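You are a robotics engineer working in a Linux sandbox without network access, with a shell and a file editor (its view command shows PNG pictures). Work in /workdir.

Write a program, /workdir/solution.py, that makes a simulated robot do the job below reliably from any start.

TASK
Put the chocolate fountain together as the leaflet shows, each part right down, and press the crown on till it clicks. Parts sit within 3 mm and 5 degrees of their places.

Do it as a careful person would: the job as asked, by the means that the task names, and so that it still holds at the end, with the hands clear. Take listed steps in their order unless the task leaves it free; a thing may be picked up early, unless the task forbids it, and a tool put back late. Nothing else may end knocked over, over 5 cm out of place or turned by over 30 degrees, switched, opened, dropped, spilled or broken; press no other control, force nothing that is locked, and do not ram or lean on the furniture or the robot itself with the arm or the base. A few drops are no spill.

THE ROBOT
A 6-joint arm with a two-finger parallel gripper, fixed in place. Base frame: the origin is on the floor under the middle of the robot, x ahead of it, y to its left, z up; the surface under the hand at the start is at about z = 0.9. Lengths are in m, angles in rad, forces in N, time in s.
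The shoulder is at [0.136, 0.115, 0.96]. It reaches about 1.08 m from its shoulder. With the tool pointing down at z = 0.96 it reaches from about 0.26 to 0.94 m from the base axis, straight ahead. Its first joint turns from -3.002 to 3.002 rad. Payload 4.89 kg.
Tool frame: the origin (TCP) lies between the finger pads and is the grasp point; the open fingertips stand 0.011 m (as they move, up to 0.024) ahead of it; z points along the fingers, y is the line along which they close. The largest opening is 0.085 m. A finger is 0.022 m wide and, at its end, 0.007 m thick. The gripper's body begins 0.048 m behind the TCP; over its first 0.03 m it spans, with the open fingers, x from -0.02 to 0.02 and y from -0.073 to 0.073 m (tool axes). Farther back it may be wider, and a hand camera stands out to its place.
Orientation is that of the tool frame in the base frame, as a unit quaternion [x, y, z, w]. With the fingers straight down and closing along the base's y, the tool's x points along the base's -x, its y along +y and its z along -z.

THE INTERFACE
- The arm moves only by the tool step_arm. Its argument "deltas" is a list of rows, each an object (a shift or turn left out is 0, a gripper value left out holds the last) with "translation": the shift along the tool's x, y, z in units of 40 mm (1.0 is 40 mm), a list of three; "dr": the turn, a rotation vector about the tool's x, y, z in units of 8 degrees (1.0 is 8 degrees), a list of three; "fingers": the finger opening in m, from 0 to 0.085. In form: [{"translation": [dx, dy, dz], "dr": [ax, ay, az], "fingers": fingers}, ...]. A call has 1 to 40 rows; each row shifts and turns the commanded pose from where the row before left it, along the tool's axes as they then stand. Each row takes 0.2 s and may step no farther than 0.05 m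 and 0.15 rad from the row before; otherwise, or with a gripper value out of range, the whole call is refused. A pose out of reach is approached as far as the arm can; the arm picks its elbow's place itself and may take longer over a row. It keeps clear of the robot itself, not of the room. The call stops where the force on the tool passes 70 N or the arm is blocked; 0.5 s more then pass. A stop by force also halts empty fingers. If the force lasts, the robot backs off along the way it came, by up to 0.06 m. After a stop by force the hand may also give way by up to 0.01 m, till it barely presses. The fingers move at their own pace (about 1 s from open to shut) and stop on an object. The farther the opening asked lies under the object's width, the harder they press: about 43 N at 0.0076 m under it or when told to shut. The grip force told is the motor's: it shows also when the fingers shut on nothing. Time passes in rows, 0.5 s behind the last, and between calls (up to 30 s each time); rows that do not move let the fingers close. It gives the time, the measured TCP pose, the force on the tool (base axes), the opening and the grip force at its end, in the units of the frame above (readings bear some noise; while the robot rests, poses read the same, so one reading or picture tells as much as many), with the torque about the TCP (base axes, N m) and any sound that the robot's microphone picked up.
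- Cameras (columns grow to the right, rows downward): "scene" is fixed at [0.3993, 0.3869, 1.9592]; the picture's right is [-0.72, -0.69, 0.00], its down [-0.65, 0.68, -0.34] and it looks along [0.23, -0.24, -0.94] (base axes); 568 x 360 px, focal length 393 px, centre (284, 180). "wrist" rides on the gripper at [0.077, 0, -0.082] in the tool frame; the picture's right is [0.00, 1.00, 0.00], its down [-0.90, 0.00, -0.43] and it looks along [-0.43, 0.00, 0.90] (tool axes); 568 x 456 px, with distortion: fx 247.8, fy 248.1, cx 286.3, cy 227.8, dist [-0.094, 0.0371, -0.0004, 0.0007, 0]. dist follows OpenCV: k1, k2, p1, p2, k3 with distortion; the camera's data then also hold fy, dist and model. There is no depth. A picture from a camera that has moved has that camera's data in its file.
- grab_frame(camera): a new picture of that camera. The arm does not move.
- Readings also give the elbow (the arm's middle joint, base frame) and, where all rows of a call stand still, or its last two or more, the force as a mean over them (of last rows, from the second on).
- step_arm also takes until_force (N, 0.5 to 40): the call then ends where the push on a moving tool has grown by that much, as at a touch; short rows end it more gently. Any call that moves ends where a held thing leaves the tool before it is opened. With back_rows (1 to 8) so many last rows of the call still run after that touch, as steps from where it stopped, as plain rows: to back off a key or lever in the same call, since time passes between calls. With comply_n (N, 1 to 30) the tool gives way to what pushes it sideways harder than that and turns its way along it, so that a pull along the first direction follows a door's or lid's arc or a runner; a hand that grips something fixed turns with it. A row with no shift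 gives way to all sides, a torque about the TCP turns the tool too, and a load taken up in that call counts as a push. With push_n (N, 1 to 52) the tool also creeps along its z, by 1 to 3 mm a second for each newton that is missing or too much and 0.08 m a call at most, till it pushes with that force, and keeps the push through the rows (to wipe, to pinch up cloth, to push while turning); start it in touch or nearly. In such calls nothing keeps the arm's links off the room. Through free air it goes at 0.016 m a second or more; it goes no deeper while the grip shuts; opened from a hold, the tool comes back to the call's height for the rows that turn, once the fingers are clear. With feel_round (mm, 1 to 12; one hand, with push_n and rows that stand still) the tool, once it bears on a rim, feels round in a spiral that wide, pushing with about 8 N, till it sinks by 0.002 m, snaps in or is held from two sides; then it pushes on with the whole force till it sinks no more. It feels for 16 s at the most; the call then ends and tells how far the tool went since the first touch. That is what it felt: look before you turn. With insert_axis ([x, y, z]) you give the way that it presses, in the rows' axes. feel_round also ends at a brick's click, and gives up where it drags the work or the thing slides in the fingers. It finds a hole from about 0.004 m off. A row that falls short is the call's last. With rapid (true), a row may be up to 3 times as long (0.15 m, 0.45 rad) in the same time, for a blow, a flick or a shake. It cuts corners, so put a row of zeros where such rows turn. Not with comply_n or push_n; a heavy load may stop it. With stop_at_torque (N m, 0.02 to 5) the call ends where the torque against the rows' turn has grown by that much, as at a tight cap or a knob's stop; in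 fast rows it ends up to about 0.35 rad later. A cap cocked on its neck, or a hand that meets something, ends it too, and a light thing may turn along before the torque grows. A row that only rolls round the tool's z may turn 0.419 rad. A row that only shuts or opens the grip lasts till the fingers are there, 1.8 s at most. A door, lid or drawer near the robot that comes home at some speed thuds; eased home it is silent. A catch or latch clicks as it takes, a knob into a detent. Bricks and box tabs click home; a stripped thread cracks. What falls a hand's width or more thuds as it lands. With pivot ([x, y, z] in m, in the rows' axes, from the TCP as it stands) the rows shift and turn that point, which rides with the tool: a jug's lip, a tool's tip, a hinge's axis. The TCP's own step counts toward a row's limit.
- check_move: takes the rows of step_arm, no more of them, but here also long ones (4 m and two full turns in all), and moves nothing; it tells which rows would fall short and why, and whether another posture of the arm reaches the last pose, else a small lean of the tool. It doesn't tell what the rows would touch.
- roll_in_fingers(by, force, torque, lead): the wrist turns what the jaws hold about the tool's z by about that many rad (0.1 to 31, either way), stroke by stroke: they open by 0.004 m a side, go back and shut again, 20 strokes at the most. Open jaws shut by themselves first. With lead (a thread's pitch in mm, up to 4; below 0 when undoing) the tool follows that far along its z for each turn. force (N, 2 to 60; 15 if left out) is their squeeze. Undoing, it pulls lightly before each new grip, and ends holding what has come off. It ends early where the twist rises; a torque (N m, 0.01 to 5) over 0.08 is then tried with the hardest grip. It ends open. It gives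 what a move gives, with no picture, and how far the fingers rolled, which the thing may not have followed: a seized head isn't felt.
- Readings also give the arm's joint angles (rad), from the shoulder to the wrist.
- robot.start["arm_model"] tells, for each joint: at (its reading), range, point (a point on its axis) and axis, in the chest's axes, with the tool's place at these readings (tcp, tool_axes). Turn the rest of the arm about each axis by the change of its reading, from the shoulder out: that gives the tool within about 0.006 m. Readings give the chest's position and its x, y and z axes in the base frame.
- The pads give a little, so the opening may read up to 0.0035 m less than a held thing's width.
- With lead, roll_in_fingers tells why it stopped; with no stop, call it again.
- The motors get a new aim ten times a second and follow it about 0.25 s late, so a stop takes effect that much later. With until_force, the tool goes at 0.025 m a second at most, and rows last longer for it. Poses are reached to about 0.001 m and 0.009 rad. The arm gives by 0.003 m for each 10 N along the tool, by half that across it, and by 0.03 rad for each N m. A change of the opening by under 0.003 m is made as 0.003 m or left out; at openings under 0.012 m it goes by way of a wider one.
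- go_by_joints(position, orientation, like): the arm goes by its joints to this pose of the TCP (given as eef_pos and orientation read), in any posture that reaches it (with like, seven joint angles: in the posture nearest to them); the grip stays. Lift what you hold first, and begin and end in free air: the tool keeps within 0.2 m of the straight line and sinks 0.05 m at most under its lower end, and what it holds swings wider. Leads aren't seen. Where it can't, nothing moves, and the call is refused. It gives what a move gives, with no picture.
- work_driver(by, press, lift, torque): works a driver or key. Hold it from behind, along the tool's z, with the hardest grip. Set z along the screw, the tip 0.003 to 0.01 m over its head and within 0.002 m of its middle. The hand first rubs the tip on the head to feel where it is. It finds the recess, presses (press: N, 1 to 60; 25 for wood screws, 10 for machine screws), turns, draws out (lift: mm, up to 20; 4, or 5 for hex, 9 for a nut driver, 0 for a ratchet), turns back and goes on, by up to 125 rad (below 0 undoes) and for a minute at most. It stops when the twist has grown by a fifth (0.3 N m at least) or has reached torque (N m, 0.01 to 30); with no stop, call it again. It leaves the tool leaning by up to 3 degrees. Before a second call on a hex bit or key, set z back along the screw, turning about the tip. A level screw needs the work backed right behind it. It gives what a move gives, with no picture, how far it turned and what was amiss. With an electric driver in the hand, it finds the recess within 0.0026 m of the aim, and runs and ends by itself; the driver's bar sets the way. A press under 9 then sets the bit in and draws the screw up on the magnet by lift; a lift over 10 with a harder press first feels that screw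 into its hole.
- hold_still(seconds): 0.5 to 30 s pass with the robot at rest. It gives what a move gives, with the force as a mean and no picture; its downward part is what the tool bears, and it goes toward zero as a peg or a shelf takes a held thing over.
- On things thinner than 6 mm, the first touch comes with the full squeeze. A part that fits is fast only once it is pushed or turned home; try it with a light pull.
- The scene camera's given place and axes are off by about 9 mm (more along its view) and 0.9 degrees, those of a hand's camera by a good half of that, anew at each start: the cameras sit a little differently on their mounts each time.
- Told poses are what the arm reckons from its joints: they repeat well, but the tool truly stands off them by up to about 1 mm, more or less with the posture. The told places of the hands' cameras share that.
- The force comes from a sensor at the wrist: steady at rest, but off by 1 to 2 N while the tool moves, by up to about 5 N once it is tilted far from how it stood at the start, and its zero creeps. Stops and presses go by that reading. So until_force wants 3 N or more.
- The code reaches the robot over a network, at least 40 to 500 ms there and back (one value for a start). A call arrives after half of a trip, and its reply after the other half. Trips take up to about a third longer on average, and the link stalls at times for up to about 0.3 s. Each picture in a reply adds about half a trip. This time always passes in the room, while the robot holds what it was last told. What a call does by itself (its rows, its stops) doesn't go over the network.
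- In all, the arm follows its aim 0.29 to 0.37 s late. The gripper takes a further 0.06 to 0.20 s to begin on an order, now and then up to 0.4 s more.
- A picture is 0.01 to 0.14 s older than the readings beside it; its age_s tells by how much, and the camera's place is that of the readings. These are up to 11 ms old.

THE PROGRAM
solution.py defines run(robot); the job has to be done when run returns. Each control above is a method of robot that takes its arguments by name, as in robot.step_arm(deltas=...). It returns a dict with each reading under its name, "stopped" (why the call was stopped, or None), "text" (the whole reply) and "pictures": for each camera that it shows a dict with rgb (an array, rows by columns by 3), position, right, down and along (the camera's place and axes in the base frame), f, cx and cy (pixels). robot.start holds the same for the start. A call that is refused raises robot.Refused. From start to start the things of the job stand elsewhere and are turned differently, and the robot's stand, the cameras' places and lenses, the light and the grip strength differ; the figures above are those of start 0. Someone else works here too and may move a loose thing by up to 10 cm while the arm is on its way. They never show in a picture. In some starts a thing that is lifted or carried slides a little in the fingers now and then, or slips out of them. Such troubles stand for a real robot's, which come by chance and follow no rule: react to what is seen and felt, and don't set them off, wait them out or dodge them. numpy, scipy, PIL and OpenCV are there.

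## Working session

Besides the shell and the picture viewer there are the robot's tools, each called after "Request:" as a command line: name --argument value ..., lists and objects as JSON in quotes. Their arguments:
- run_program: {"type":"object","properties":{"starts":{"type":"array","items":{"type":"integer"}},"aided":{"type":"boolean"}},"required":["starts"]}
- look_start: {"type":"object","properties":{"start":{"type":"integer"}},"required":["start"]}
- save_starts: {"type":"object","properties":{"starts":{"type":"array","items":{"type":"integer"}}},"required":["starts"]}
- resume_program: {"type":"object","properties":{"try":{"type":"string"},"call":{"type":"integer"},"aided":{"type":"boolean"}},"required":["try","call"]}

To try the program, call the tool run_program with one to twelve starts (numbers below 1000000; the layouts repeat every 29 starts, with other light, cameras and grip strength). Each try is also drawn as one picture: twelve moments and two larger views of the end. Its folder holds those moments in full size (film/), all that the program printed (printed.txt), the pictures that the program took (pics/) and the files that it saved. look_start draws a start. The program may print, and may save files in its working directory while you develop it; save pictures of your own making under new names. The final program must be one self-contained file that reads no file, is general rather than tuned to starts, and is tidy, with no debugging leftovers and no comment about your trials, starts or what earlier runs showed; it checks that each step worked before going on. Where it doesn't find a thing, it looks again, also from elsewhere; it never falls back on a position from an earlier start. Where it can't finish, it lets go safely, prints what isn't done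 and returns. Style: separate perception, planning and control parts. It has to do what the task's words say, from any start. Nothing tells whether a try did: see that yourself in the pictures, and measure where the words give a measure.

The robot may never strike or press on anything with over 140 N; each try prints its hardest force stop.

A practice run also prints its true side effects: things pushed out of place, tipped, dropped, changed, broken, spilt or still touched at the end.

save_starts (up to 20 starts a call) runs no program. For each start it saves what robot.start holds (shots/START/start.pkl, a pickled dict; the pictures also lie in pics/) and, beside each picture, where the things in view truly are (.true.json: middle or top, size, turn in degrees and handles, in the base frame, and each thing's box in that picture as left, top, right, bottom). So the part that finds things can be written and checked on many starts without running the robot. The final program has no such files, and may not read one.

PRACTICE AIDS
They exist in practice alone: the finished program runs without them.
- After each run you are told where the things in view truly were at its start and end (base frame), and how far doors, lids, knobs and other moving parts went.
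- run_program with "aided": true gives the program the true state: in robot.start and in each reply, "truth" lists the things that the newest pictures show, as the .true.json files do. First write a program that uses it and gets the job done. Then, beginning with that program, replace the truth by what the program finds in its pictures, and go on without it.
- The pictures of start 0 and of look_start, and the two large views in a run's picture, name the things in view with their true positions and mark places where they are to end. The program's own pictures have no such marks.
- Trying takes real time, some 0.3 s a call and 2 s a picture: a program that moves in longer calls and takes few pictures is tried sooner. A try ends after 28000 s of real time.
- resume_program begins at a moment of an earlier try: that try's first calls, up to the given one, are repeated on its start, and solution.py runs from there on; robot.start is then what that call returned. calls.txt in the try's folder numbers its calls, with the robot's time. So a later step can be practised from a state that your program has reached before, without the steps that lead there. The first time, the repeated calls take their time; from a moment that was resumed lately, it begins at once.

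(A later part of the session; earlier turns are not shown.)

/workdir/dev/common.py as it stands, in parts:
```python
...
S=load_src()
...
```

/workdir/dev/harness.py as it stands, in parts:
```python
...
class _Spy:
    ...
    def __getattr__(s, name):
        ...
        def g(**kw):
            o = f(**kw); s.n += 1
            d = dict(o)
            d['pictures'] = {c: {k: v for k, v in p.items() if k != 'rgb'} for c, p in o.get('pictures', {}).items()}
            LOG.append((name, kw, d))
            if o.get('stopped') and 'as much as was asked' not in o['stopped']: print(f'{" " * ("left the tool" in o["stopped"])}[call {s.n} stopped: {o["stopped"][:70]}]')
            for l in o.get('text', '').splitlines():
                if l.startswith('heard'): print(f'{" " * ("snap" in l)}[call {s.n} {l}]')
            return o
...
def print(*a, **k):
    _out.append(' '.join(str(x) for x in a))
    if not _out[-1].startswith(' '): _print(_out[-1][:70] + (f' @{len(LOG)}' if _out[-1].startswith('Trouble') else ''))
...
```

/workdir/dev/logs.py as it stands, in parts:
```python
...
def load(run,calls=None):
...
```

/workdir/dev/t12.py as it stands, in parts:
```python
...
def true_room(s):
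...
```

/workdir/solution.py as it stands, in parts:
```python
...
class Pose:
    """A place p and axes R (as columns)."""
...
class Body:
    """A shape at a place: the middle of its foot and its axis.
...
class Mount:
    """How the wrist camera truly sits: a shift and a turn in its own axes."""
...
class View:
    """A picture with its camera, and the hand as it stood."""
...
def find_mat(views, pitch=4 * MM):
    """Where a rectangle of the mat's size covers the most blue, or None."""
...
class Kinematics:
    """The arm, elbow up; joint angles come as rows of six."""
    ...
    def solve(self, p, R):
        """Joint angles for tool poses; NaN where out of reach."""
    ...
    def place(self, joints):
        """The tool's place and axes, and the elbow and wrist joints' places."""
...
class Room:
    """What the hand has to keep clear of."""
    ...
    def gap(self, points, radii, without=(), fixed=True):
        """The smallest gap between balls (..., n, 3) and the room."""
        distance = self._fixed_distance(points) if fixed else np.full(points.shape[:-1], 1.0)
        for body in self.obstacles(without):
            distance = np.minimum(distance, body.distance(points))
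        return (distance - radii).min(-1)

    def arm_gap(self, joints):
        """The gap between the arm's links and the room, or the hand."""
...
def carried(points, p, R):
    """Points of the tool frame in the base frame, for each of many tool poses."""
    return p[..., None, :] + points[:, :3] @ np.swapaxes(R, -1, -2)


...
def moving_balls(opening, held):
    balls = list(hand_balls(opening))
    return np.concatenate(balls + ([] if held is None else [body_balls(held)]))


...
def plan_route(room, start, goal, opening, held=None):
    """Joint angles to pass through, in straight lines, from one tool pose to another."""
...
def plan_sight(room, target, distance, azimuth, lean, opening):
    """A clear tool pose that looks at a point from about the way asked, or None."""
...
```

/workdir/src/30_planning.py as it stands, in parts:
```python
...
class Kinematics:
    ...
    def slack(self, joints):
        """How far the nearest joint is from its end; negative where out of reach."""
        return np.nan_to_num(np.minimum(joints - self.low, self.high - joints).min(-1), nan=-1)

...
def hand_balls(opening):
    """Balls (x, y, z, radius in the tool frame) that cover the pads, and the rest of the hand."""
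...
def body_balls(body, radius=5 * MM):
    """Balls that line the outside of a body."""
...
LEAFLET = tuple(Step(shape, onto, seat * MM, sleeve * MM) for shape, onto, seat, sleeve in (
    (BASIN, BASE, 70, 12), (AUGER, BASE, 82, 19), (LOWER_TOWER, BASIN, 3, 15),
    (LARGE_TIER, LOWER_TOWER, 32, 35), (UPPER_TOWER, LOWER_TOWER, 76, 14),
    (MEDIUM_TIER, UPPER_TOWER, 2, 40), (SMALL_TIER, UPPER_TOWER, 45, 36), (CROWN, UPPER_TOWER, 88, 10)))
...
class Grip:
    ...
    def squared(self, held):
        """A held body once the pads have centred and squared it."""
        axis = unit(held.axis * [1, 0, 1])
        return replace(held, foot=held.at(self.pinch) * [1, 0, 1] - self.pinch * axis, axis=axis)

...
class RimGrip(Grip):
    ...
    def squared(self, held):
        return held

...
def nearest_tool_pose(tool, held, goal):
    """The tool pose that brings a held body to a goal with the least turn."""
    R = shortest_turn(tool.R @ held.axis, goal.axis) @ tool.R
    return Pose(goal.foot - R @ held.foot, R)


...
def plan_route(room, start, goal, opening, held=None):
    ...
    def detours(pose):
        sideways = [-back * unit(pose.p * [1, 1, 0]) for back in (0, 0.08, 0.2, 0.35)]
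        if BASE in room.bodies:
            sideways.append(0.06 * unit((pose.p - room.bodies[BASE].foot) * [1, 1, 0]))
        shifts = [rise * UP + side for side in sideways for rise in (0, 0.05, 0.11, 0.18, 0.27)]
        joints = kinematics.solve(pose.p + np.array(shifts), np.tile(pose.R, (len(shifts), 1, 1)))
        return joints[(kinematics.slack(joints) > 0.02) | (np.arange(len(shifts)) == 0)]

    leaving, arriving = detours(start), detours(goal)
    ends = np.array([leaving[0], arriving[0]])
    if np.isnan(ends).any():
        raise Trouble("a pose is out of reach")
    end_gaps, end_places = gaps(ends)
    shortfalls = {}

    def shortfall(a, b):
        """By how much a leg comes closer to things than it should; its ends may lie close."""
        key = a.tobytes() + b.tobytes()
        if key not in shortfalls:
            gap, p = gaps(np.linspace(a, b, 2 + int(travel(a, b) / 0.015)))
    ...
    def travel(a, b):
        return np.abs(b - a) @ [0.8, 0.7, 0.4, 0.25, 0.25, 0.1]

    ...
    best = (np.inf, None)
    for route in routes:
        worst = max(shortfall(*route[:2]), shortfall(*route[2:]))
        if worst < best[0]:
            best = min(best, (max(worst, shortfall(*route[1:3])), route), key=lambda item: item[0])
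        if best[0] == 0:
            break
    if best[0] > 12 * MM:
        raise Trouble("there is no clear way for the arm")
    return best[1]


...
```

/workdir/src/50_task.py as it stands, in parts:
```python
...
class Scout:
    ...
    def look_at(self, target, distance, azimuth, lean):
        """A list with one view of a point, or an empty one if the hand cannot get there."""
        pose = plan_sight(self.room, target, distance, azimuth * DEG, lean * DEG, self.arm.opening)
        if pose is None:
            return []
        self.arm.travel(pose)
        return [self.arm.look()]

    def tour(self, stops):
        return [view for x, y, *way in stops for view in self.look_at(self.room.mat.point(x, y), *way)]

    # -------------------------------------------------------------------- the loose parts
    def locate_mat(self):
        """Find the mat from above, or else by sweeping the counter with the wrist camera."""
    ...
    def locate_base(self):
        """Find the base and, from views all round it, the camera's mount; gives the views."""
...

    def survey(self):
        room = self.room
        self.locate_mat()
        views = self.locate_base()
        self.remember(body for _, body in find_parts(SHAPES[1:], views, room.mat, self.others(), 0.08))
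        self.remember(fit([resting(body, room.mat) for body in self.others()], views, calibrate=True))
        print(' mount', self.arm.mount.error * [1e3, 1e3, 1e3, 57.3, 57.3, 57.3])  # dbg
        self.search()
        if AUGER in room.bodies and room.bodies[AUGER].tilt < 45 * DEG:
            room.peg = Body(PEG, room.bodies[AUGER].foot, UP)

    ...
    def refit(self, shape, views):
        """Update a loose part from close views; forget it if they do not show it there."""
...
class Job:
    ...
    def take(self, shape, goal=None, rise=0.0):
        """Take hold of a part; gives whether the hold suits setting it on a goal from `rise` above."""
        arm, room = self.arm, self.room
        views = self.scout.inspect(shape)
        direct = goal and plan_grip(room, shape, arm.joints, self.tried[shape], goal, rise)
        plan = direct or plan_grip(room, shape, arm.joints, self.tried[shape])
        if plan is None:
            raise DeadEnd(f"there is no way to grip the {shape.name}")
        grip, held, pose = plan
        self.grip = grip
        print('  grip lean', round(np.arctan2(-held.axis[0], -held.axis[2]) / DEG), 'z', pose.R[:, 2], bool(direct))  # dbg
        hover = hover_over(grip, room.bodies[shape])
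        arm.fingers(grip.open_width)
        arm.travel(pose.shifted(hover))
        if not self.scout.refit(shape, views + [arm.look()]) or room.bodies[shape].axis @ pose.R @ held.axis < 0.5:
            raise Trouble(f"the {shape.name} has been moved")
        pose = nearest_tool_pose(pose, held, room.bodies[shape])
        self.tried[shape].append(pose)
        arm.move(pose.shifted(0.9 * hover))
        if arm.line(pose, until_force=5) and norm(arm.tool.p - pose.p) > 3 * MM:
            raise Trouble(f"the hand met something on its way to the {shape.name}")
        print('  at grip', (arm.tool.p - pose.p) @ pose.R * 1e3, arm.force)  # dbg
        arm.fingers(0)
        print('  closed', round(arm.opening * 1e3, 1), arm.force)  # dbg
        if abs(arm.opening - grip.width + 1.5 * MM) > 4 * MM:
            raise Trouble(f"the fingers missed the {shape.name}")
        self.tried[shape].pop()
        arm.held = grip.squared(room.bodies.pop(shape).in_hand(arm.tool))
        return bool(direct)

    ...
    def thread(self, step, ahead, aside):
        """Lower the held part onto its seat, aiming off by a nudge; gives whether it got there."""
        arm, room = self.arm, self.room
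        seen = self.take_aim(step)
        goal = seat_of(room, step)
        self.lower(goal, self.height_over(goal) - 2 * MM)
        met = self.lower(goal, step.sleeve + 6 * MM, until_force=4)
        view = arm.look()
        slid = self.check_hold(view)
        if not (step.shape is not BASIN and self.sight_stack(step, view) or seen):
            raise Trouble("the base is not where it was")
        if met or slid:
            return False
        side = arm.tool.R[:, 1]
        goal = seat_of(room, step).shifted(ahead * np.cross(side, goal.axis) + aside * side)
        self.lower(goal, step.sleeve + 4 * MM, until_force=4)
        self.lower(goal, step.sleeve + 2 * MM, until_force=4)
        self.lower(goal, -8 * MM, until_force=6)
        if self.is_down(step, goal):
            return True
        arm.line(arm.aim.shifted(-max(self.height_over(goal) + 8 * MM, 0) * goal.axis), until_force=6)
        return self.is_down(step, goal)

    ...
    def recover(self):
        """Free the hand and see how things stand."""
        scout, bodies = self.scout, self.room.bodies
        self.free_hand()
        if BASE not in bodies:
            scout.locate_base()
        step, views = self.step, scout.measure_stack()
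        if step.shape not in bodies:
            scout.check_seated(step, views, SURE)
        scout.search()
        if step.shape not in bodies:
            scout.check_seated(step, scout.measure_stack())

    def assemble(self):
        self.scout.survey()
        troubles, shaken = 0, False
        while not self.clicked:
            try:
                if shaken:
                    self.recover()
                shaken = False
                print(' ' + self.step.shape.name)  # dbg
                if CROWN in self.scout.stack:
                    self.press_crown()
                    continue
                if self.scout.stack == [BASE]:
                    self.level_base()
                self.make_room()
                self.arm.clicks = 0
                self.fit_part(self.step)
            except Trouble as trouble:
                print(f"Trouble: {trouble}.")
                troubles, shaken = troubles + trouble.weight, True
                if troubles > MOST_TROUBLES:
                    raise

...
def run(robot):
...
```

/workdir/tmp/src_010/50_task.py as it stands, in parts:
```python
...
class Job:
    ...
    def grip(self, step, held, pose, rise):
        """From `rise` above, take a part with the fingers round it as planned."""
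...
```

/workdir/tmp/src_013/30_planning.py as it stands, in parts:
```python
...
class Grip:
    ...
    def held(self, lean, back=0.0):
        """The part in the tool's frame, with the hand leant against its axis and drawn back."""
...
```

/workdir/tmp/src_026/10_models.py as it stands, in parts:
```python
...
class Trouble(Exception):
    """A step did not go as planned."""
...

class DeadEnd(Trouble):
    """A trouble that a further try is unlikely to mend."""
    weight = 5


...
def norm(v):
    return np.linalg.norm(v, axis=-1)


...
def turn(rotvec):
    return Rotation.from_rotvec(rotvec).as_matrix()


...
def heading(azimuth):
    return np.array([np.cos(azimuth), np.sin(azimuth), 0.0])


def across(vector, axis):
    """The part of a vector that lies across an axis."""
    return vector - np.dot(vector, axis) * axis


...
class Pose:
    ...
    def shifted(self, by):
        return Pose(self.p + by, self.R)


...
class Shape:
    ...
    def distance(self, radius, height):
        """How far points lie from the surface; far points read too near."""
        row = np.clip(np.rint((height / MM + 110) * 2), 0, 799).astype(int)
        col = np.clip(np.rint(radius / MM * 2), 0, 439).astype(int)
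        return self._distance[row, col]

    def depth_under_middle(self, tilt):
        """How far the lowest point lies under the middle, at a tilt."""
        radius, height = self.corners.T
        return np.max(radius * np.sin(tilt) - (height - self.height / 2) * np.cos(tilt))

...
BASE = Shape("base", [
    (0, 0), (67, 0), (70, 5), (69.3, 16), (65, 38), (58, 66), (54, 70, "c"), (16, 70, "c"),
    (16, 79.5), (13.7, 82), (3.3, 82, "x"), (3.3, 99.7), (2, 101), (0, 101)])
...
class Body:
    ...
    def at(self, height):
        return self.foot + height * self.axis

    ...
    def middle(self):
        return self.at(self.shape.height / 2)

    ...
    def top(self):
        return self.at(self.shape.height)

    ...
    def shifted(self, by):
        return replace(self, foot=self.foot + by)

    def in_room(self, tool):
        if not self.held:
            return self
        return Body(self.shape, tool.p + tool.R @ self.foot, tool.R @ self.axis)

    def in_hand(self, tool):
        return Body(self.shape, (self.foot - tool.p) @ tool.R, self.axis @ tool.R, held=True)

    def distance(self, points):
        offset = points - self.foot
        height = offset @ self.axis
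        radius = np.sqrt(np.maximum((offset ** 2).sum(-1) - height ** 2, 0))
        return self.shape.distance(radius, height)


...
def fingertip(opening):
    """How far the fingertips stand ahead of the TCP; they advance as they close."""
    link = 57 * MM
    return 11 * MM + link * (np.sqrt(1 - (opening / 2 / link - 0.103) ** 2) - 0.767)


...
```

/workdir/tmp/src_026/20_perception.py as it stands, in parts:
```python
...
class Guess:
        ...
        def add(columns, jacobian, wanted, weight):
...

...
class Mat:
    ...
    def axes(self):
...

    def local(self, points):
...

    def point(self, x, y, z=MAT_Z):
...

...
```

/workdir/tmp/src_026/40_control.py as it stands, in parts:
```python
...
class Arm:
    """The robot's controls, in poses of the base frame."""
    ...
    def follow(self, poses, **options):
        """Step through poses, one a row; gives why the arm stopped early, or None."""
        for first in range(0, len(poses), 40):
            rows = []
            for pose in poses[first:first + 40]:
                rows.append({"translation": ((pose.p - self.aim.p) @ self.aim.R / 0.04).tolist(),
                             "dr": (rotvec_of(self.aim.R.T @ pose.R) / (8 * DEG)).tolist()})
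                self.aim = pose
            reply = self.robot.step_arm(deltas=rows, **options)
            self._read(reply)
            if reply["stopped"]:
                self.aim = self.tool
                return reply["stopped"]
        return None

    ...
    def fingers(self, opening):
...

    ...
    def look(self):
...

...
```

```bash
cd /workdir && md5sum solution.py && sed -n 1,75p runs/028_start208/calls.txt | awk '{printf "%s:%s:%s  ", $1,$2,$4} END{print ""}'; tail -8 runs/028_start208/calls.txt; ls runs/028_start208/pics | grep png | tr '\n' ' '
```

```text
5b39d5acec11e57286a118e6f3c41231  solution.py
1:0.2:grab_frame  2:4.6:step_arm  3:5.0:grab_frame  4:8.2:step_arm  5:8.6:grab_frame  6:11.7:step_arm  7:12.2:grab_frame  8:17.3:step_arm  9:17.7:grab_frame  10:22.6:step_arm  11:23.1:grab_frame  12:32.8:step_arm  13:34.8:step_arm  14:35.2:grab_frame  15:39.6:step_arm  16:40.0:grab_frame  17:43.8:step_arm  18:44.2:grab_frame  19:59.8:step_arm  20:60.2:grab_frame  21:64.1:step_arm  22:64.5:grab_frame  23:66.9:step_arm  24:68.6:step_arm  25:69.0:grab_frame  26:72.2:hold_still  27:74.7:step_arm  28:76.6:step_arm  29:81.3:step_arm  30:81.7:grab_frame  31:84.8:step_arm  32:85.2:grab_frame  33:88.8:step_arm  34:89.3:grab_frame  35:94.2:step_arm  36:94.7:grab_frame  37:99.2:step_arm  38:99.7:grab_frame  39:102.7:hold_still  40:105.3:step_arm  41:106.5:step_arm  42:113.0:step_arm  43:113.5:grab_frame  44:116.7:step_arm  45:117.1:grab_frame  46:120.2:step_arm  47:120.6:grab_frame  48:125.6:step_arm  49:126.9:step_arm  50:127.3:grab_frame  51:131.8:step_arm  52:132.3:grab_frame  53:135.4:hold_still  54:137.9:step_arm  55:139.1:step_arm  56:145.6:step_arm  57:146.0:grab_frame  58:149.2:step_arm  59:149.7:grab_frame  60:152.8:step_arm  61:153.3:grab_frame  62:158.2:step_arm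  63:158.7:grab_frame  64:163.2:step_arm  65:164.5:step_arm  66:164.9:grab_frame  67:167.9:hold_still  68:170.4:step_arm  69:171.7:step_arm  70:178.2:step_arm  71:179.5:step_arm  72:179.9:grab_frame  73:183.0:step_arm  74:184.3:step_arm  75:184.8:grab_frame  
224 534.3 s step_arm
225 534.8 s grab_frame
226 539.4 s step_arm
227 539.8 s grab_frame
228 542.8 s hold_still
229 545.3 s step_arm
230 546.6 s step_arm
231 554.0 s step_arm
000_scene.png 000_wrist.png 001_scene.png 003_wrist.png 006_wrist.png 008_wrist.png 011_wrist.png 014_wrist.png 018_wrist.png 021_wrist.png 023_wrist.png 026_wrist.png 028_wrist.png 032_wrist.png 039_wrist.png 041_wrist.png 044_wrist.png 047_wrist.png 050_wrist.png 057_wrist.png 059_wrist.png 062_wrist.png 066_wrist.png 068_wrist.png 075_wrist.png 077_wrist.png 079_wrist.png 082_wrist.png 086_wrist.png 093_wrist.png 096_wrist.png 099_wrist.png 101_wrist.png 104_wrist.png 110_wrist.png 112_wrist.png 114_wrist.png 117_wrist.png 120_wrist.png 126_wrist.png 130_wrist.png 132_wrist.png 134_wrist.png 137_wrist.png 142_wrist.png 145_wrist.png 147_wrist.png 149_wrist.png 152_wrist.png 158_wrist.png 162_wrist.png 165_wrist.png 167_wrist.png 169_wrist.png 176_wrist.png 180_wrist.png 183_wrist.png 186_wrist.png 190_wrist.png 195_wrist.png 197_wrist.png 201_wrist.png 203_wrist.png 205_wrist.png 212_wrist.png 215_wrist.png 217_wrist.png 219_wrist.png 221_wrist.png 228_wrist.png 230_wrist.png 232_wrist.png 236_wrist.png 238_wrist.png 243_wrist.png 245_wrist.png 248_wrist.png 250_wrist.png 253_wrist.png 258_wrist.png 261_wrist.png 263_wrist.png 265_wrist.png 267_wrist.png 
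```

View /workdir/runs/028_start208/film.png

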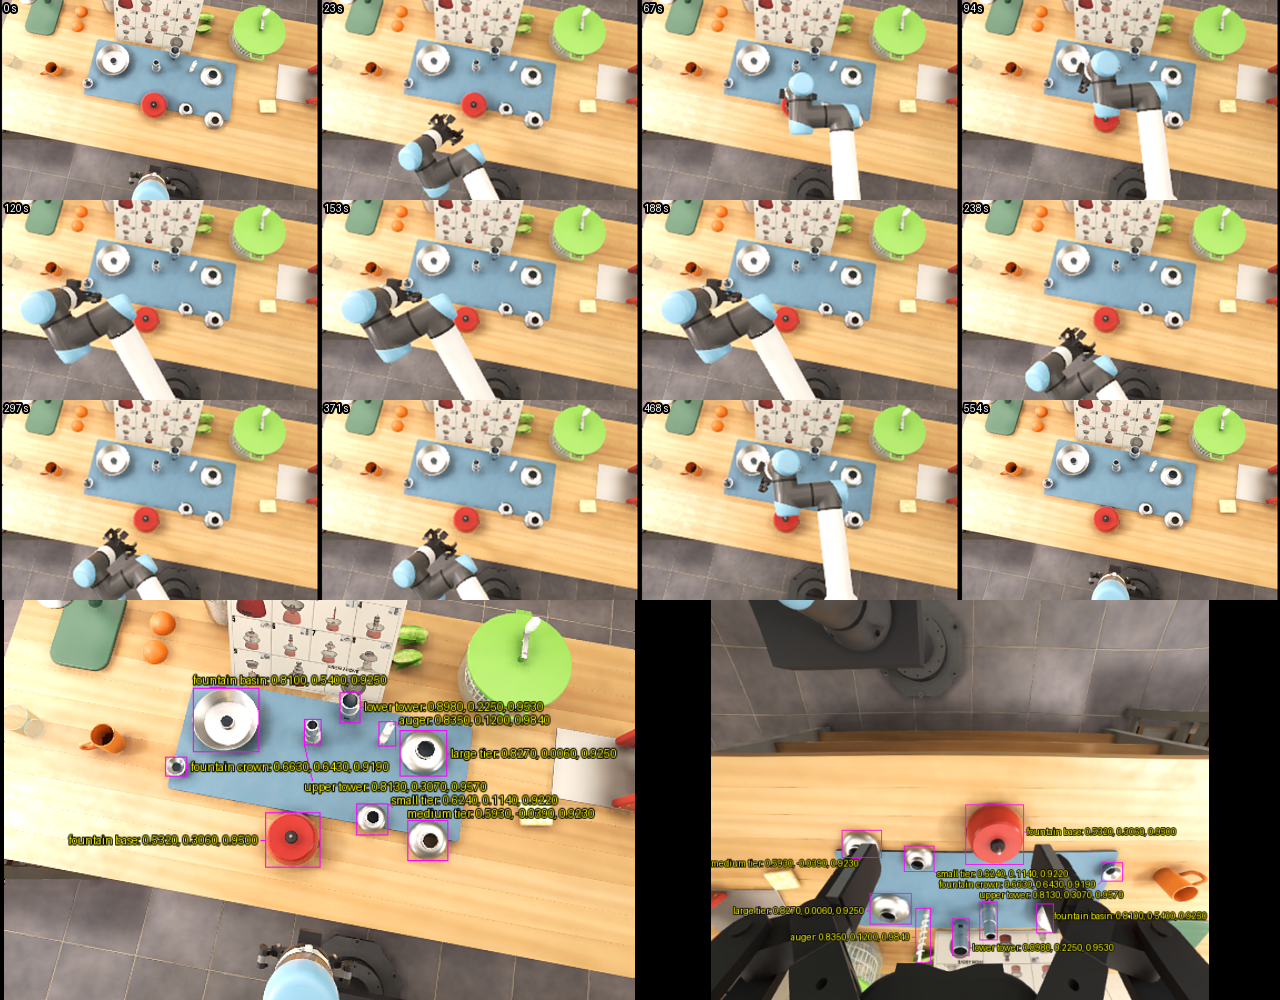

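```bash
cd /workdir && cat dev/common.py; cat > dev/r208.py <<'E'
import sys,json,pickle,glob,cv2,numpy as np
sys.path.insert(0,'/workdir'); sys.dont_write_bytecode=True
import solution as S
np.set_printoptions(precision=3,suppress=True,linewidth=200)
start=pickle.load(open('/workdir/shots/5/start.pkl','rb'))
K=S.Kinematics(start)
def tool(f):
    c=json.load(open(f)); A=np.array([c[k] for k in('right','down','along')]).T
    R=S.Rotation.from_matrix(A@np.array([[0,1,0],[-.9,0,-.43],[-.43,0,.9]])).as_matrix()
    return S.Pose(np.array(c['position'])-R@S.CAMERA,R)
def view(f):
    c=json.load(open(f)); c['rgb']=cv2.imread(f[:-4]+'png')[:,:,::-1]; return S.View(c,S.Mount(),tool(f),.085)
P='/workdir/runs/028_start208/pics/%03d_wrist.json'
mat=S.find_mat([view(P%i) for i in(39,41,44)]); print(mat, K.shoulder)
mk=lambda s,m:S.Body(s,np.array(m)-s.height/2*S.UP,S.UP)
bodies={b.shape:b for b in[mk(S.BASIN,(.81,.54,.925)),mk(S.AUGER,(.835,.12,.984)),mk(S.LOWER_TOWER,(.898,.225,.953)),mk(S.UPPER_TOWER,(.813,.307,.957)),mk(S.LARGE_TIER,(.827,.006,.925)),mk(S.MEDIUM_TIER,(.593,-.039,.923)),mk(S.SMALL_TIER,(.624,.114,.922)),mk(S.CROWN,(.663,.643,.919))]}
base=mk(S.BASE,(.532,.306,.95))
for unsure in(False,True):
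    room=S.Room(K,mat,dict(bodies),unsure)
    a=tool(P%50); b=S.plan_sight(room,base.middle,.27,0,40*S.DEG,.085)
    ja,jb=K.solve(a.p,a.R),K.solve(b.p,b.R); print(unsure,a.p,b.p,ja,jb)
    J=np.linspace(ja,jb,12); p,R,_=K.place(J); balls=S.moving_balls(.085,None)
    print(' hand',room.gap(S.carried(balls,p,R),balls[:,3]),'\n arm',room.arm_gap(J))
    try: S.plan_route(room,a,b,.085); print('ok')
    except S.Trouble as e: print(e)
E
python3 dev/r208.py
```

```text
import sys,glob,pickle,json,types,os
import numpy as np,cv2
np.set_printoptions(precision=2,suppress=True,linewidth=160)
def load_src():
    m=types.ModuleType('S');sys.modules['S']=m
    src=''.join(open(f).read() for f in sorted(glob.glob('/workdir/src/*.py')))
    open('/workdir/tmp/_S.py','w').write(src)
    exec(compile(src,'/workdir/tmp/_S.py','exec'),m.__dict__);return m
S=load_src()
def overlay(view,bodies,scale=2,crop=None,mask=True):
    im=np.uint8(np.clip(view.image,0,255))[:,:,::-1].copy()
    if mask:
        e=cv2.morphologyEx(np.uint8(view.free),cv2.MORPH_GRADIENT,np.ones((2,2),np.uint8))>0; im[e]=(255,0,255)
    im=cv2.resize(im,None,fx=scale,fy=scale,interpolation=cv2.INTER_CUBIC)
    for b in bodies:
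        e=S.outline(view,b,bodies)
        if not len(e.uv): continue
        off,w=S.find_edges(view,e,2)
        for p,o,k in zip(e.uv,off,w):
            cv2.circle(im,tuple(np.int32(((p+.5)*scale-.5)*16).tolist()),14,(0,255,0) if k>0 and abs(o)<.7 else (0,0,255),-1,cv2.LINE_AA,4)
    if crop: im=im[int(crop[1]*scale):int(crop[3]*scale),int(crop[0]*scale):int(crop[2]*scale)]
    return im[::-1,::-1].copy()
def tile(ims,out,cols=3):
    ims=list(ims)
    while len(ims)%cols: ims.append(ims[0]*0)
    cv2.imwrite(out,np.vstack([np.hstack(ims[i:i+cols]) for i in range(0,len(ims),cols)]))
Mat(centre=array([0.766, 0.266]), azimuth=np.float64(0.0)) [0.06 0.   0.96]
False [0.428 0.365 1.053] [0.44  0.306 1.113] [ 0.783  0.051  1.917  2.151  2.162 -1.892] [ 0.578 -0.228  2.144  2.528  1.93   0.463]
 hand [0.138 0.135 0.134 0.135 0.137 0.142 0.147 0.153 0.162 0.172 0.184 0.198] 
 arm [0.057 0.043 0.032 0.023 0.019 0.02  0.026 0.037 0.05  0.066 0.081 0.08 ]
there is no clear way for the arm
True [0.428 0.365 1.053] [0.44  0.306 1.113] [ 0.783  0.051  1.917  2.151  2.162 -1.892] [ 0.578 -0.228  2.144  2.528  1.93   0.463]
 hand [-0.022 -0.025 -0.026 -0.025 -0.023 -0.018 -0.013 -0.007  0.002  0.012  0.024  0.038] 
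 arm [0.057 0.043 0.032 0.023 0.019 0.02  0.026 0.037 0.05  0.066 0.081 0.08 ]
ok
```

```bash
cd /workdir && python3 - <<'E'
def sub(path,a,b):
    s=open(path).read(); assert s.count(a)==1,(path,a,s.count(a)); open(path,'w').write(s.replace(a,b))
P,T,M='src/30_planning.py','src/50_task.py','src/10_models.py'
sub(M,'''class DeadEnd(Trouble):''','''class NoWay(Trouble):
    """The arm cannot get to a pose from where it is."""


class DeadEnd(Trouble):''')
sub(P,'for back in (0, 0.08, 0.2, 0.35)]','for back in (0, 0.08, 0.2, 0.35, -0.12)]')
sub(P,'raise Trouble("a pose is out of reach")','raise NoWay("a pose is out of reach")')
sub(P,'raise Trouble("there is no clear way for the arm")','raise NoWay("there is no clear way for the arm")')
sub(T,'''        self.arm.travel(pose)
        return [self.arm.look()]
''','''        try:
            self.arm.travel(pose)
        except NoWay:
            return []
        return [self.arm.look()]
''')
sub(T,'''    def survey(self):
        room = self.room
        self.locate_mat()
        views = self.locate_base()
''','''    def survey(self):
        """Find the base and all the loose parts afresh."""
        room = self.room
        room.bodies.clear()
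        room.unsure = True
        views = self.locate_base()
''')
sub(T,'''        arm.fingers(grip.open_width)
        arm.travel(pose.shifted(hover))
        if not self.scout.refit(shape, views + [arm.look()]) or room.bodies[shape].axis @ pose.R @ held.axis < 0.5:
            raise Trouble(f"the {shape.name} has been moved")
        pose = nearest_tool_pose(pose, held, room.bodies[shape])
        self.tried[shape].append(pose)
''','''        self.tried[shape].append(pose)
        arm.fingers(grip.open_width)
        arm.travel(pose.shifted(hover))
        if not self.scout.refit(shape, views + [arm.look()]) or room.bodies[shape].axis @ pose.R @ held.axis < 0.5:
            self.tried[shape].pop()
            raise Trouble(f"the {shape.name} has been moved")
        pose = nearest_tool_pose(pose, held, room.bodies[shape])
''')
sub(T,'raise Trouble("the base is not where it was")','raise Trouble("the stack does not show where it was")')
sub(T,'''        if BASE not in bodies:
            scout.locate_base()
        step, views''','''        if BASE not in bodies:
            return
        step, views''')
sub(T,'''        self.scout.survey()
        troubles, shaken = 0, False
''','''        self.scout.locate_mat()
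        troubles, shaken = 0, False
''')
sub(T,'''                shaken = False
                print(' ' + self.step''','''                shaken = False
                if BASE not in self.room.bodies:
                    self.scout.survey()
                print(' ' + self.step''')
E
cat dev/t12.py | head -40; python3 - <<'E'
import json,glob
print(glob.glob('/workdir/shots/5/*'),glob.glob('/workdir/shots/5/pics/*'))
E
```

```text
from logs import *
import time
def true_room(s):
    st=pickle.load(open(f'/workdir/shots/{s}/start.pkl','rb'))
    t=json.load(open(sorted(glob.glob(f'/workdir/shots/{s}/pics/*scene.true.json'))[0]))
    t=t if isinstance(t,list) else t.get('things',t)
    room=S.Room(S.Kinematics(st)); room.unsure=False
    room.mat=S.find_mat([S.View(st['pictures']['scene'],S.Mount())])
    for o in t:
        if o['name'] in NAMES and o['tilt']<45:
            sh=NAMES[o['name']]; room.bodies[sh]=S.Body(sh,np.array(o['centre'])-S.UP*sh.height/2,S.UP)
    return st,room
if __name__=='__main__':
  for s in range(29):
    st,room=true_room(s)
    j=room.kinematics.solve(np.array(st['eef_pos']),Rotation.from_quat(st['orientation']).as_matrix())
    out=[]
    for step in S.LEAFLET:
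        goal=S.Body(step.shape,room.bodies[step.onto].at(step.seat),S.UP)
        if step.shape in room.bodies:
            g=S.grip_for(room.bodies[step.shape])
            plan=S.plan_grip(room,g,j,[],lambda h,j:0)
            if plan is None: out.append('  NONE   ')
            else:
                held,pose=plan
                c,_=S.stroke_cost(room,pose.p[None],pose.R[None],np.linspace(0,1,4)[:,None]*S.hover_over(g,room.bodies[step.shape]),g.open_width,(g.shape,))
                out.append(f'{c[0]:4.1f}/{np.arctan2(-held.axis[0], -held.axis[2])/S.DEG:4.0f}')
        else: out.append('    -    ')
        room.bodies[step.shape]=goal
    print(f'{s:2d}',' '.join(out))
['/workdir/shots/5/start.pkl', '/workdir/shots/5/pics'] ['/workdir/shots/5/pics/000_wrist.true.json', '/workdir/shots/5/pics/000_scene.png', '/workdir/shots/5/pics/000_wrist.json', '/workdir/shots/5/pics/000_scene.json', '/workdir/shots/5/pics/000_scene.true.json', '/workdir/shots/5/pics/000_wrist.png']
```

```bash
cd /workdir && cat > dev/dry.py <<'E'
"""Task logic and planning against an ideal world with moved and dropped parts."""
import sys,time,traceback,builtins
from t12 import *
from dataclasses import replace
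MM,DEG,UP=S.MM,S.DEG,S.UP
W=None
class Refused(Exception): pass
class World:
    Refused=Refused
    def __init__(s,seed,pm,ps,layout=None):
        s.rng=np.random.default_rng(seed); s.pm,s.ps=pm,ps
        s.start,room=true_room(seed%29 if layout is None else layout); s.mat=room.mat; s.K=room.kinematics
        s.truth=dict(room.bodies); s.log=[]; s.stack=[S.BASE]; s.moved=set(); s.hits=[]
        if S.BASE not in s.truth: s.truth[S.BASE]=s.rest(S.BASE,s.mat.point(0,0)[:2],0)
        s.truth[S.BASE]=s.rest(S.BASE,s.truth[S.BASE].middle[:2],0)
        for sh in S.SHAPES:
            if sh not in s.truth: s.scatter(sh,s.mat.point(-.2,s.rng.uniform(-.2,.3))[:2],.1,sh.rests[1] if 'tower' in sh.name else 0)
        s.pose=S.Pose(np.array(s.start['eef_pos']),Rotation.from_quat(s.start['orientation']).as_matrix())
        s.opening=.085; s.held=None; s.calls=0; s.pressed=False
    def rest(s,sh,xy,tilt,az=None):
        inset=s.mat.inset(np.append(xy,0)); floor=S.MAT_Z if inset>0 else S.COUNTER_Z
        az=s.rng.uniform(0,6.28) if az is None else az
        if sh is S.BASE and -.05<inset<.02:
            loc=s.mat.local(np.append(xy,0)); k=np.argmin(s.mat.half-abs(loc)); o=s.mat.axes[:,k]*np.sign(loc[k])
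            tilt,az,floor=5*DEG,np.arctan2(o[1],o[0]),S.COUNTER_Z
        ax=np.sin(tilt)*S.heading(az)+np.cos(tilt)*UP
        return S.Body(sh,np.append(xy,floor+sh.depth_under_middle(tilt))-ax*sh.height/2,ax)
    def scatter(s,sh,xy,far,tilt):
        for k in range(400):
            p=xy+s.rng.uniform(.3,1)*(far+k*5e-4)*S.heading(s.rng.uniform(0,6.28))[:2]
            x,y=s.mat.local(np.append(p,0))
            b=s.rest(sh,p,tilt); pts=S.body_balls(b); loc=s.mat.local(pts[:,:3])
            if x<-.36 or loc[:,0].max()>.165 or abs(y)>.45: continue
            if all((o.distance(pts[:,:3])-pts[:,3]).min()>.004 and o.distance(b.middle)>0 and (o.lies or S.norm(o.middle[:2]-p)>o.shape.radius) for q,o in s.truth.items() if q is not sh): break
        s.truth[sh]=b; return b
    def reply(s,stopped=None,text=''):
        s.calls+=1
        if s.calls>2500: raise RuntimeError('endless')
        return dict(eef_pos=s.pose.p,orientation=Rotation.from_matrix(s.pose.R).as_quat(),contact_force=[0,0,0],opening=s.opening,text=text,stopped=stopped)
    def hold_still(s,seconds): return s.reply()
    def seat(s,sh):
        if len(s.stack)<9 and S.LEAFLET[len(s.stack)-1].shape is sh:
            st=S.LEAFLET[len(s.stack)-1]; return S.Body(sh,s.truth[st.onto].at(st.seat),s.truth[S.BASE].axis)
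    def touches(s,pose):
        if s.held is None:
            if S.CROWN in s.stack and abs(s.opening-S.PRESS_OPENING)<1e-6:
                return (pose.p+pose.R[:,2]*S.fingertip(s.opening))[2]-.011*abs(pose.R[2,0])<s.truth[S.CROWN].top[2]
            return False
        b=s.held.in_room(pose); seat=s.seat(b.shape)
        if seat and S.norm(S.across(b.foot-seat.foot,seat.axis))<.005: return (b.foot-seat.foot)@seat.axis<0
        return b.middle[2]-b.shape.depth_under_middle(b.tilt)<(S.MAT_Z if s.mat.inset(b.middle)>0 else S.COUNTER_Z)-1e-4
    def step_arm(s,deltas,until_force=None):
        if 'fingers' in deltas[0]: return s.fingers(deltas[0]['fingers'])
        poses=[]; why=None
        slip=s.rng.integers(len(deltas)) if s.held and s.held.shape is not S.BASE and len(deltas)>8 and not until_force and s.rng.random()<s.ps else -1
        for i,r in enumerate(deltas):
            t,w=np.array(r['translation'])*.04,np.array(r['dr'])*8*DEG
            if S.norm(t)>.05 or S.norm(w)>.15 or not np.isfinite(t).all(): raise Refused('row too long')
            a=s.pose
            for k in (np.linspace(0,1,41)[1:] if until_force else [1]):
                s.pose=S.Pose(a.p+a.R@t*k,a.R@S.turn(w*k))
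                if until_force and (a.R@t)[2]<0 and s.touches(s.pose): why='as much as was asked'; break
            poses.append(s.pose)
            if why or i==slip: break
        s.check(poses)
        if slip>=0:
            sh=s.held.shape; s.held=None; s.opening=0
            b=s.scatter(sh,s.pose.p[:2],.1,s.rng.choice([t for t in sh.rests if not 5*DEG<t<45*DEG])); why='the held thing left the tool'
            s.log.append(f'slip {sh.name} {b.middle*1e3} {b.tilt/DEG:.0f}')
        text=''
        if not until_force and s.held is None and s.touches(s.pose) and not s.pressed: s.pressed=True; text='heard: snap'
        return s.reply(why,text)
    def check(s,poses):
        p,R=np.array([q.p for q in poses]),np.array([q.R for q in poses]); J=s.K.solve(p,R)
        if s.K.slack(J).min()<-.15: s.hits.append(f'reach@{s.calls}'); return
        g=s.job.grip.shape if s.job.grip else None
        room=S.Room(s.K,s.mat,s.truth,False); pads,rest=S.hand_balls(s.opening)
        gaps=dict(hand=room.gap(S.carried(rest,p,R),rest[:,3]).min(),pads=room.gap(S.carried(pads,p,R),pads[:,3],(g,)).min(),arm=room.arm_gap(J).min())
        if s.held:
            b=S.body_balls(s.held); gaps['held']=room.gap(S.carried(b,p,R),b[:,3],s.stack if S.norm((s.held.in_room(poses[-1]).middle-s.truth[S.BASE].middle)[:2])<.03 or S.norm((s.held.in_room(poses[0]).middle-s.truth[S.BASE].middle)[:2])<.03 else (),fixed=False).min() if g is not S.BASE else 1
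        s.hits+=[f'{k}{v*1e3:.0f}({g and g.name})@{s.calls}' for k,v in gaps.items() if v<-.002]
    def fingers(s,o):
        g=s.job.grip
        if o==0:
            b=s.truth.pop(g.shape); s.held=g.squared(b.in_hand(s.pose)); s.opening=g.width-1.5*MM
            if g.shape is not S.BASE and g.shape in s.stack: s.stack.remove(g.shape)
            return s.reply()
        s.opening=o
        if s.held:
            b=s.held.in_room(s.pose); sh=b.shape; s.held=None; seat=s.seat(sh)
            if seat and S.norm(b.foot-seat.foot)<.006: s.truth[sh]=seat; s.stack.append(sh)
            else:
                rim=isinstance(g,S.RimGrip); steady=np.arctan2(sh.corners[1,0],sh.height/2)
                tilt=0 if b.tilt<(75*DEG if rim else steady) else np.pi if b.tilt>135*DEG and np.pi in sh.rests else min(sh.rests[1:] or [0],key=lambda t:abs(t-b.tilt))
                s.truth[sh]=s.rest(sh,b.middle[:2],tilt,np.arctan2(b.axis[1],b.axis[0])); s.log.append(f'park {sh.name} {b.middle*1e3} {b.tilt/DEG:.0f}>{tilt/DEG:.0f}')
        return s.reply()
    def look(s):
        g=s.job.grip
        if g and s.held is None and g.shape in s.truth and abs(s.opening-g.open_width)<1e-6 and g.shape not in s.moved and g.shape is not S.AUGER and g.shape not in s.stack[1:]:
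            s.moved.add(g.shape); b=s.truth[g.shape]
            if s.rng.random()<(.7 if g.shape is S.BASE else s.pm):
                b=s.scatter(g.shape,b.middle[:2],.1,b.tilt if b.tilt>45*DEG else 0); s.log.append(f'moved {g.shape.name} {b.middle*1e3}')
        return 'view'
def true(b):
    return W.held if b.held else W.truth.get(b.shape)
def close(b):
    t=true(b); return t is not None and S.norm(t.middle-b.middle)<.012 and t.axis@b.axis>.9
S.Arm.look=lambda self:W.look(); S.Arm.look_from_above=lambda self:'view'
S.debug=lambda *a:None; S.truth_error=lambda b:''
S.find_mat=lambda v:W.mat; S.red_spots=lambda *a:None
S.detect=lambda sh,*a:(.9,W.truth[sh]); S.calibrate=lambda b,v:b
S.support=lambda b,v,o=():.8 if v and close(b) else .1
S.fit=lambda gs,*a,**k:[true(g.body) if close(g.body) else g.body for g in gs]
S.is_gone=lambda b,v,o:bool(v) and not close(b) and S.norm(b.middle[:2]-W.pose.p[:2])<.3
S.find_near=lambda b,*a:(.8,true(b)) if close(b) else (.1,b)
S.find_askew=lambda b,*a:(.1,b)
S.find_parts=lambda shs,v,*a:[(.9,W.truth[sh]) for sh in shs if sh in W.truth and v]
S.find_stack=lambda st,*a:(.8,[W.truth[b.shape] for b in st])
S.find_in_hand=lambda h,*a:(.8,W.held)
def out(*a,**k):
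    t=' '.join(map(str,a))
    if not t.startswith(' ') and not t.startswith('gone'): W.log.append(t)
    W.full.append(t)
S.print=out
_init=S.Job.__init__
def init(self,robot): _init(self,robot); W.job=self
S.Job.__init__=init
def one(seed,pm=.25,ps=.15,layout=None):
    global W
    W=World(seed,pm,ps,layout); W.full=[]
    try: S.run(W)
    except Exception: W.log.append(traceback.format_exc())
    return W
if __name__=='__main__':
    np.set_printoptions(precision=0)
    lay=[int(x) for x in sys.argv[3].split(',')] if len(sys.argv)>3 else None
    for seed in range(int(sys.argv[1]),int(sys.argv[2])):
        t=time.time(); w=one(seed,layout=lay[seed%len(lay)] if lay else None)
        odd=[l for l in w.log if l.startswith(('Trouble','Giving','Trace')) and 'has been moved' not in l and 'left the tool' not in l]
        print(seed,'OK ' if w.pressed else 'FAIL',w.calls,f'{time.time()-t:.0f}s','slips',sum(l.startswith('slip') for l in w.log),sorted(set(odd)),w.hits[:4],flush=True)
        if not w.pressed: print('    '+'\n    '.join(w.log[-14:]),flush=True)
E
cd dev && OMP_NUM_THREADS=1 timeout 500 python3 dry.py 0 6
```

```text
Traceback (most recent call last):
  File "/workdir/dev/dry.py", line 138, in <module>
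    t=time.time(); w=one(seed,layout=lay[seed%len(lay)] if lay else None)
                     ~~~^^^^^^^^^^^^^^^^^^^^^^^^^^^^^^^^^^^^^^^^^^^^^^^^^
  File "/workdir/dev/dry.py", line 130, in one
    W=World(seed,pm,ps,layout); W.full=[]
  File "/workdir/dev/dry.py", line 12, in __init__
    s.start,room=true_room(seed%29 if layout is None else layout); s.mat=room.mat; s.K=room.kinematics
                 ~~~~~~~~~^^^^^^^^^^^^^^^^^^^^^^^^^^^^^^^^^^^^^^^
  File "/workdir/dev/t12.py", line 8, in true_room
    room.mat=S.find_mat([S.View(st['pictures']['scene'],S.Mount())])
             ~~~~~~~~~~^^^^^^^^^^^^^^^^^^^^^^^^^^^^^^^^^^^^^^^^^^^^^
  File "/workdir/dev/dry.py", line 110, in <lambda>
    S.find_mat=lambda v:W.mat; S.red_spots=lambda *a:None
                        ^^^^^
AttributeError: 'NoneType' object has no attribute 'mat'
```

```bash
cd /workdir/dev && python3 - <<'E'
s=open('dry.py').read()
s=s.replace("S.find_mat=lambda v:W.mat;","_fm=S.find_mat\nS.find_mat=lambda v:W.mat if not v or v[0]=='view' else _fm(v);")
open('dry.py','w').write(s)
E
OMP_NUM_THREADS=1 timeout 550 python3 dry.py 0 6
```

```text
0 OK  262 6s slips 4 [] []
1 OK  275 7s slips 3 [] []
2 FAIL 200 8s slips 1 ['Giving up: there is no clear way for the arm.', 'Trouble: there is no clear way for the arm.'] ['hand-14(small tier)@195', 'hand-13(small tier)@197']
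    Trouble: there is no clear way for the arm.
    Trouble: there is no clear way for the arm.
    Trouble: there is no clear way for the arm.
    Trouble: there is no clear way for the arm.
    Trouble: there is no clear way for the arm.
    Trouble: there is no clear way for the arm.
    Trouble: there is no clear way for the arm.
    Trouble: there is no clear way for the arm.
    Trouble: there is no clear way for the arm.
    Trouble: there is no clear way for the arm.
    Giving up: there is no clear way for the arm.
    park small tier [863. 301. 922.] 0>0
    Giving up: there is no clear way for the arm.
    Not done: set on the small tier, set on the crown, press the crown on.
3 OK  262 6s slips 2 [] []
4 OK  182 5s slips 1 [] []
5 OK  234 8s slips 3 [] []
```

```bash
cd /workdir/dev && export OMP_NUM_THREADS=1 && (timeout 560 python3 dry.py 6 66 > ../tmp/dry_a.txt 2>&1 &) ; python3 - <<'E'
from dry import *
import dry
w=one(2)
print('\n'.join(w.log[:8])); i=[k for k,l in enumerate(w.full) if 'no clear way' in l][0]
np.set_printoptions(precision=3)
print('\n'.join(w.full[i-10:i+3]))
print({k.name:v.middle for k,v in w.truth.items()})
E
timeout 500 python3 dry.py 66 120 > ../tmp/dry_b.txt 2>&1; sleep 20; cat ../tmp/dry_a.txt ../tmp/dry_b.txt | grep -v '^    ' | grep -v 'OK .*\[\] \[\]' | cut -c1-260; cat ../tmp/dry_a.txt ../tmp/dry_b.txt | grep -c '^[0-9]* OK'
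```

```text
moved base [732.9  229.47 958.5 ]
Trouble: the base has been moved.
slip auger [712.81  62.54 984.  ] 0
Trouble: the held thing left the tool.
moved medium tier [ 627.91 -125.68  916.  ]
Trouble: the medium tier has been moved.
Trouble: there is no clear way for the arm.
Trouble: there is no clear way for the arm.
 small tier
  flipped 0.8 0.1
  refit small tier 0.8 [0. 0. 0.] 0.0 
  grip lean -40 z [-0.17  0.62 -0.77] True
  flipped 0.8 0.1
  refit small tier 0.8 [0. 0. 0.] 0.0 
  at grip [-0. -0. -0.] [0. 0. 0.]
  closed 37.5 [0. 0. 0.]
  held [-0.  0. -0.] 0.0 0.8 0.8  open 37.5 
  place cost 0.15 z [-0.17  0.62 -0.77]
Trouble: there is no clear way for the arm.
  held [-0.  0. -0.] 0.0 0.8 0.8  open 37.5 
  park [ 0.72 -0.    0.95] tilt 0 z [-0.32  0.56 -0.77]
{'base': array([0.733, 0.229, 0.959]), 'crown': array([0.676, 0.527, 0.919]), 'basin': array([0.733, 0.229, 0.995]), 'auger': array([0.733, 0.229, 1.066]), 'lower tower': array([0.733, 0.229, 1.026]), 'large tier': array([0.733, 0.229, 1.03 ]), 'upper tower': array([0.733, 0.229, 1.106]), 'medium tier': array([0.733, 0.229, 1.075]), 'small tier': array([0.863, 0.301, 0.922])}
12 OK  395 18s slips 2 ['Trouble: the auger cannot be stood upright.'] []
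16 OK  272 7s slips 4 [] ['reach@90']
28 OK  255 6s slips 2 ['Trouble: there is no clear way for the arm.'] []
47 FAIL 58 3s slips 1 ['Giving up: there is no way to grip the basin.', 'Trouble: there is no way to grip the basin.'] []
51 OK  193 4s slips 0 ['Trouble: there is no clear way for the arm.'] []
52 OK  234 5s slips 3 [] ['pads-2(lower tower)@95']
54 FAIL 65 18s slips 1 ['Giving up: there is no way to grip the auger.', 'Trouble: there is no way to grip the auger.'] []
58 FAIL 235 44s slips 3 ['Giving up: there is no clear way for the arm.', 'Trouble: there is no clear way for the arm.'] []
75 OK  433 24s slips 4 ['Trouble: there is no clear way for the arm.'] ['pads-10(large tier)@139']
77 OK  501 15s slips 5 ['Trouble: a pose is out of reach.'] ['reach@250', 'reach@251', 'reach@253']
85 OK  213 4s slips 1 [] ['reach@105']
101 OK  200 4s slips 1 [] ['reach@146', 'hand-13(small tier)@149', 'pads-8(small tier)@149']
103 FAIL 56 4s slips 1 ['Giving up: there is no way to grip the basin.', 'Trouble: there is no way to grip the basin.'] []
117 OK  291 8s slips 4 [] ['reach@103']
119 FAIL 65 16s slips 1 ['Giving up: there is no way to grip the auger.', 'Trouble: there is no way to grip the auger.'] []
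103
```

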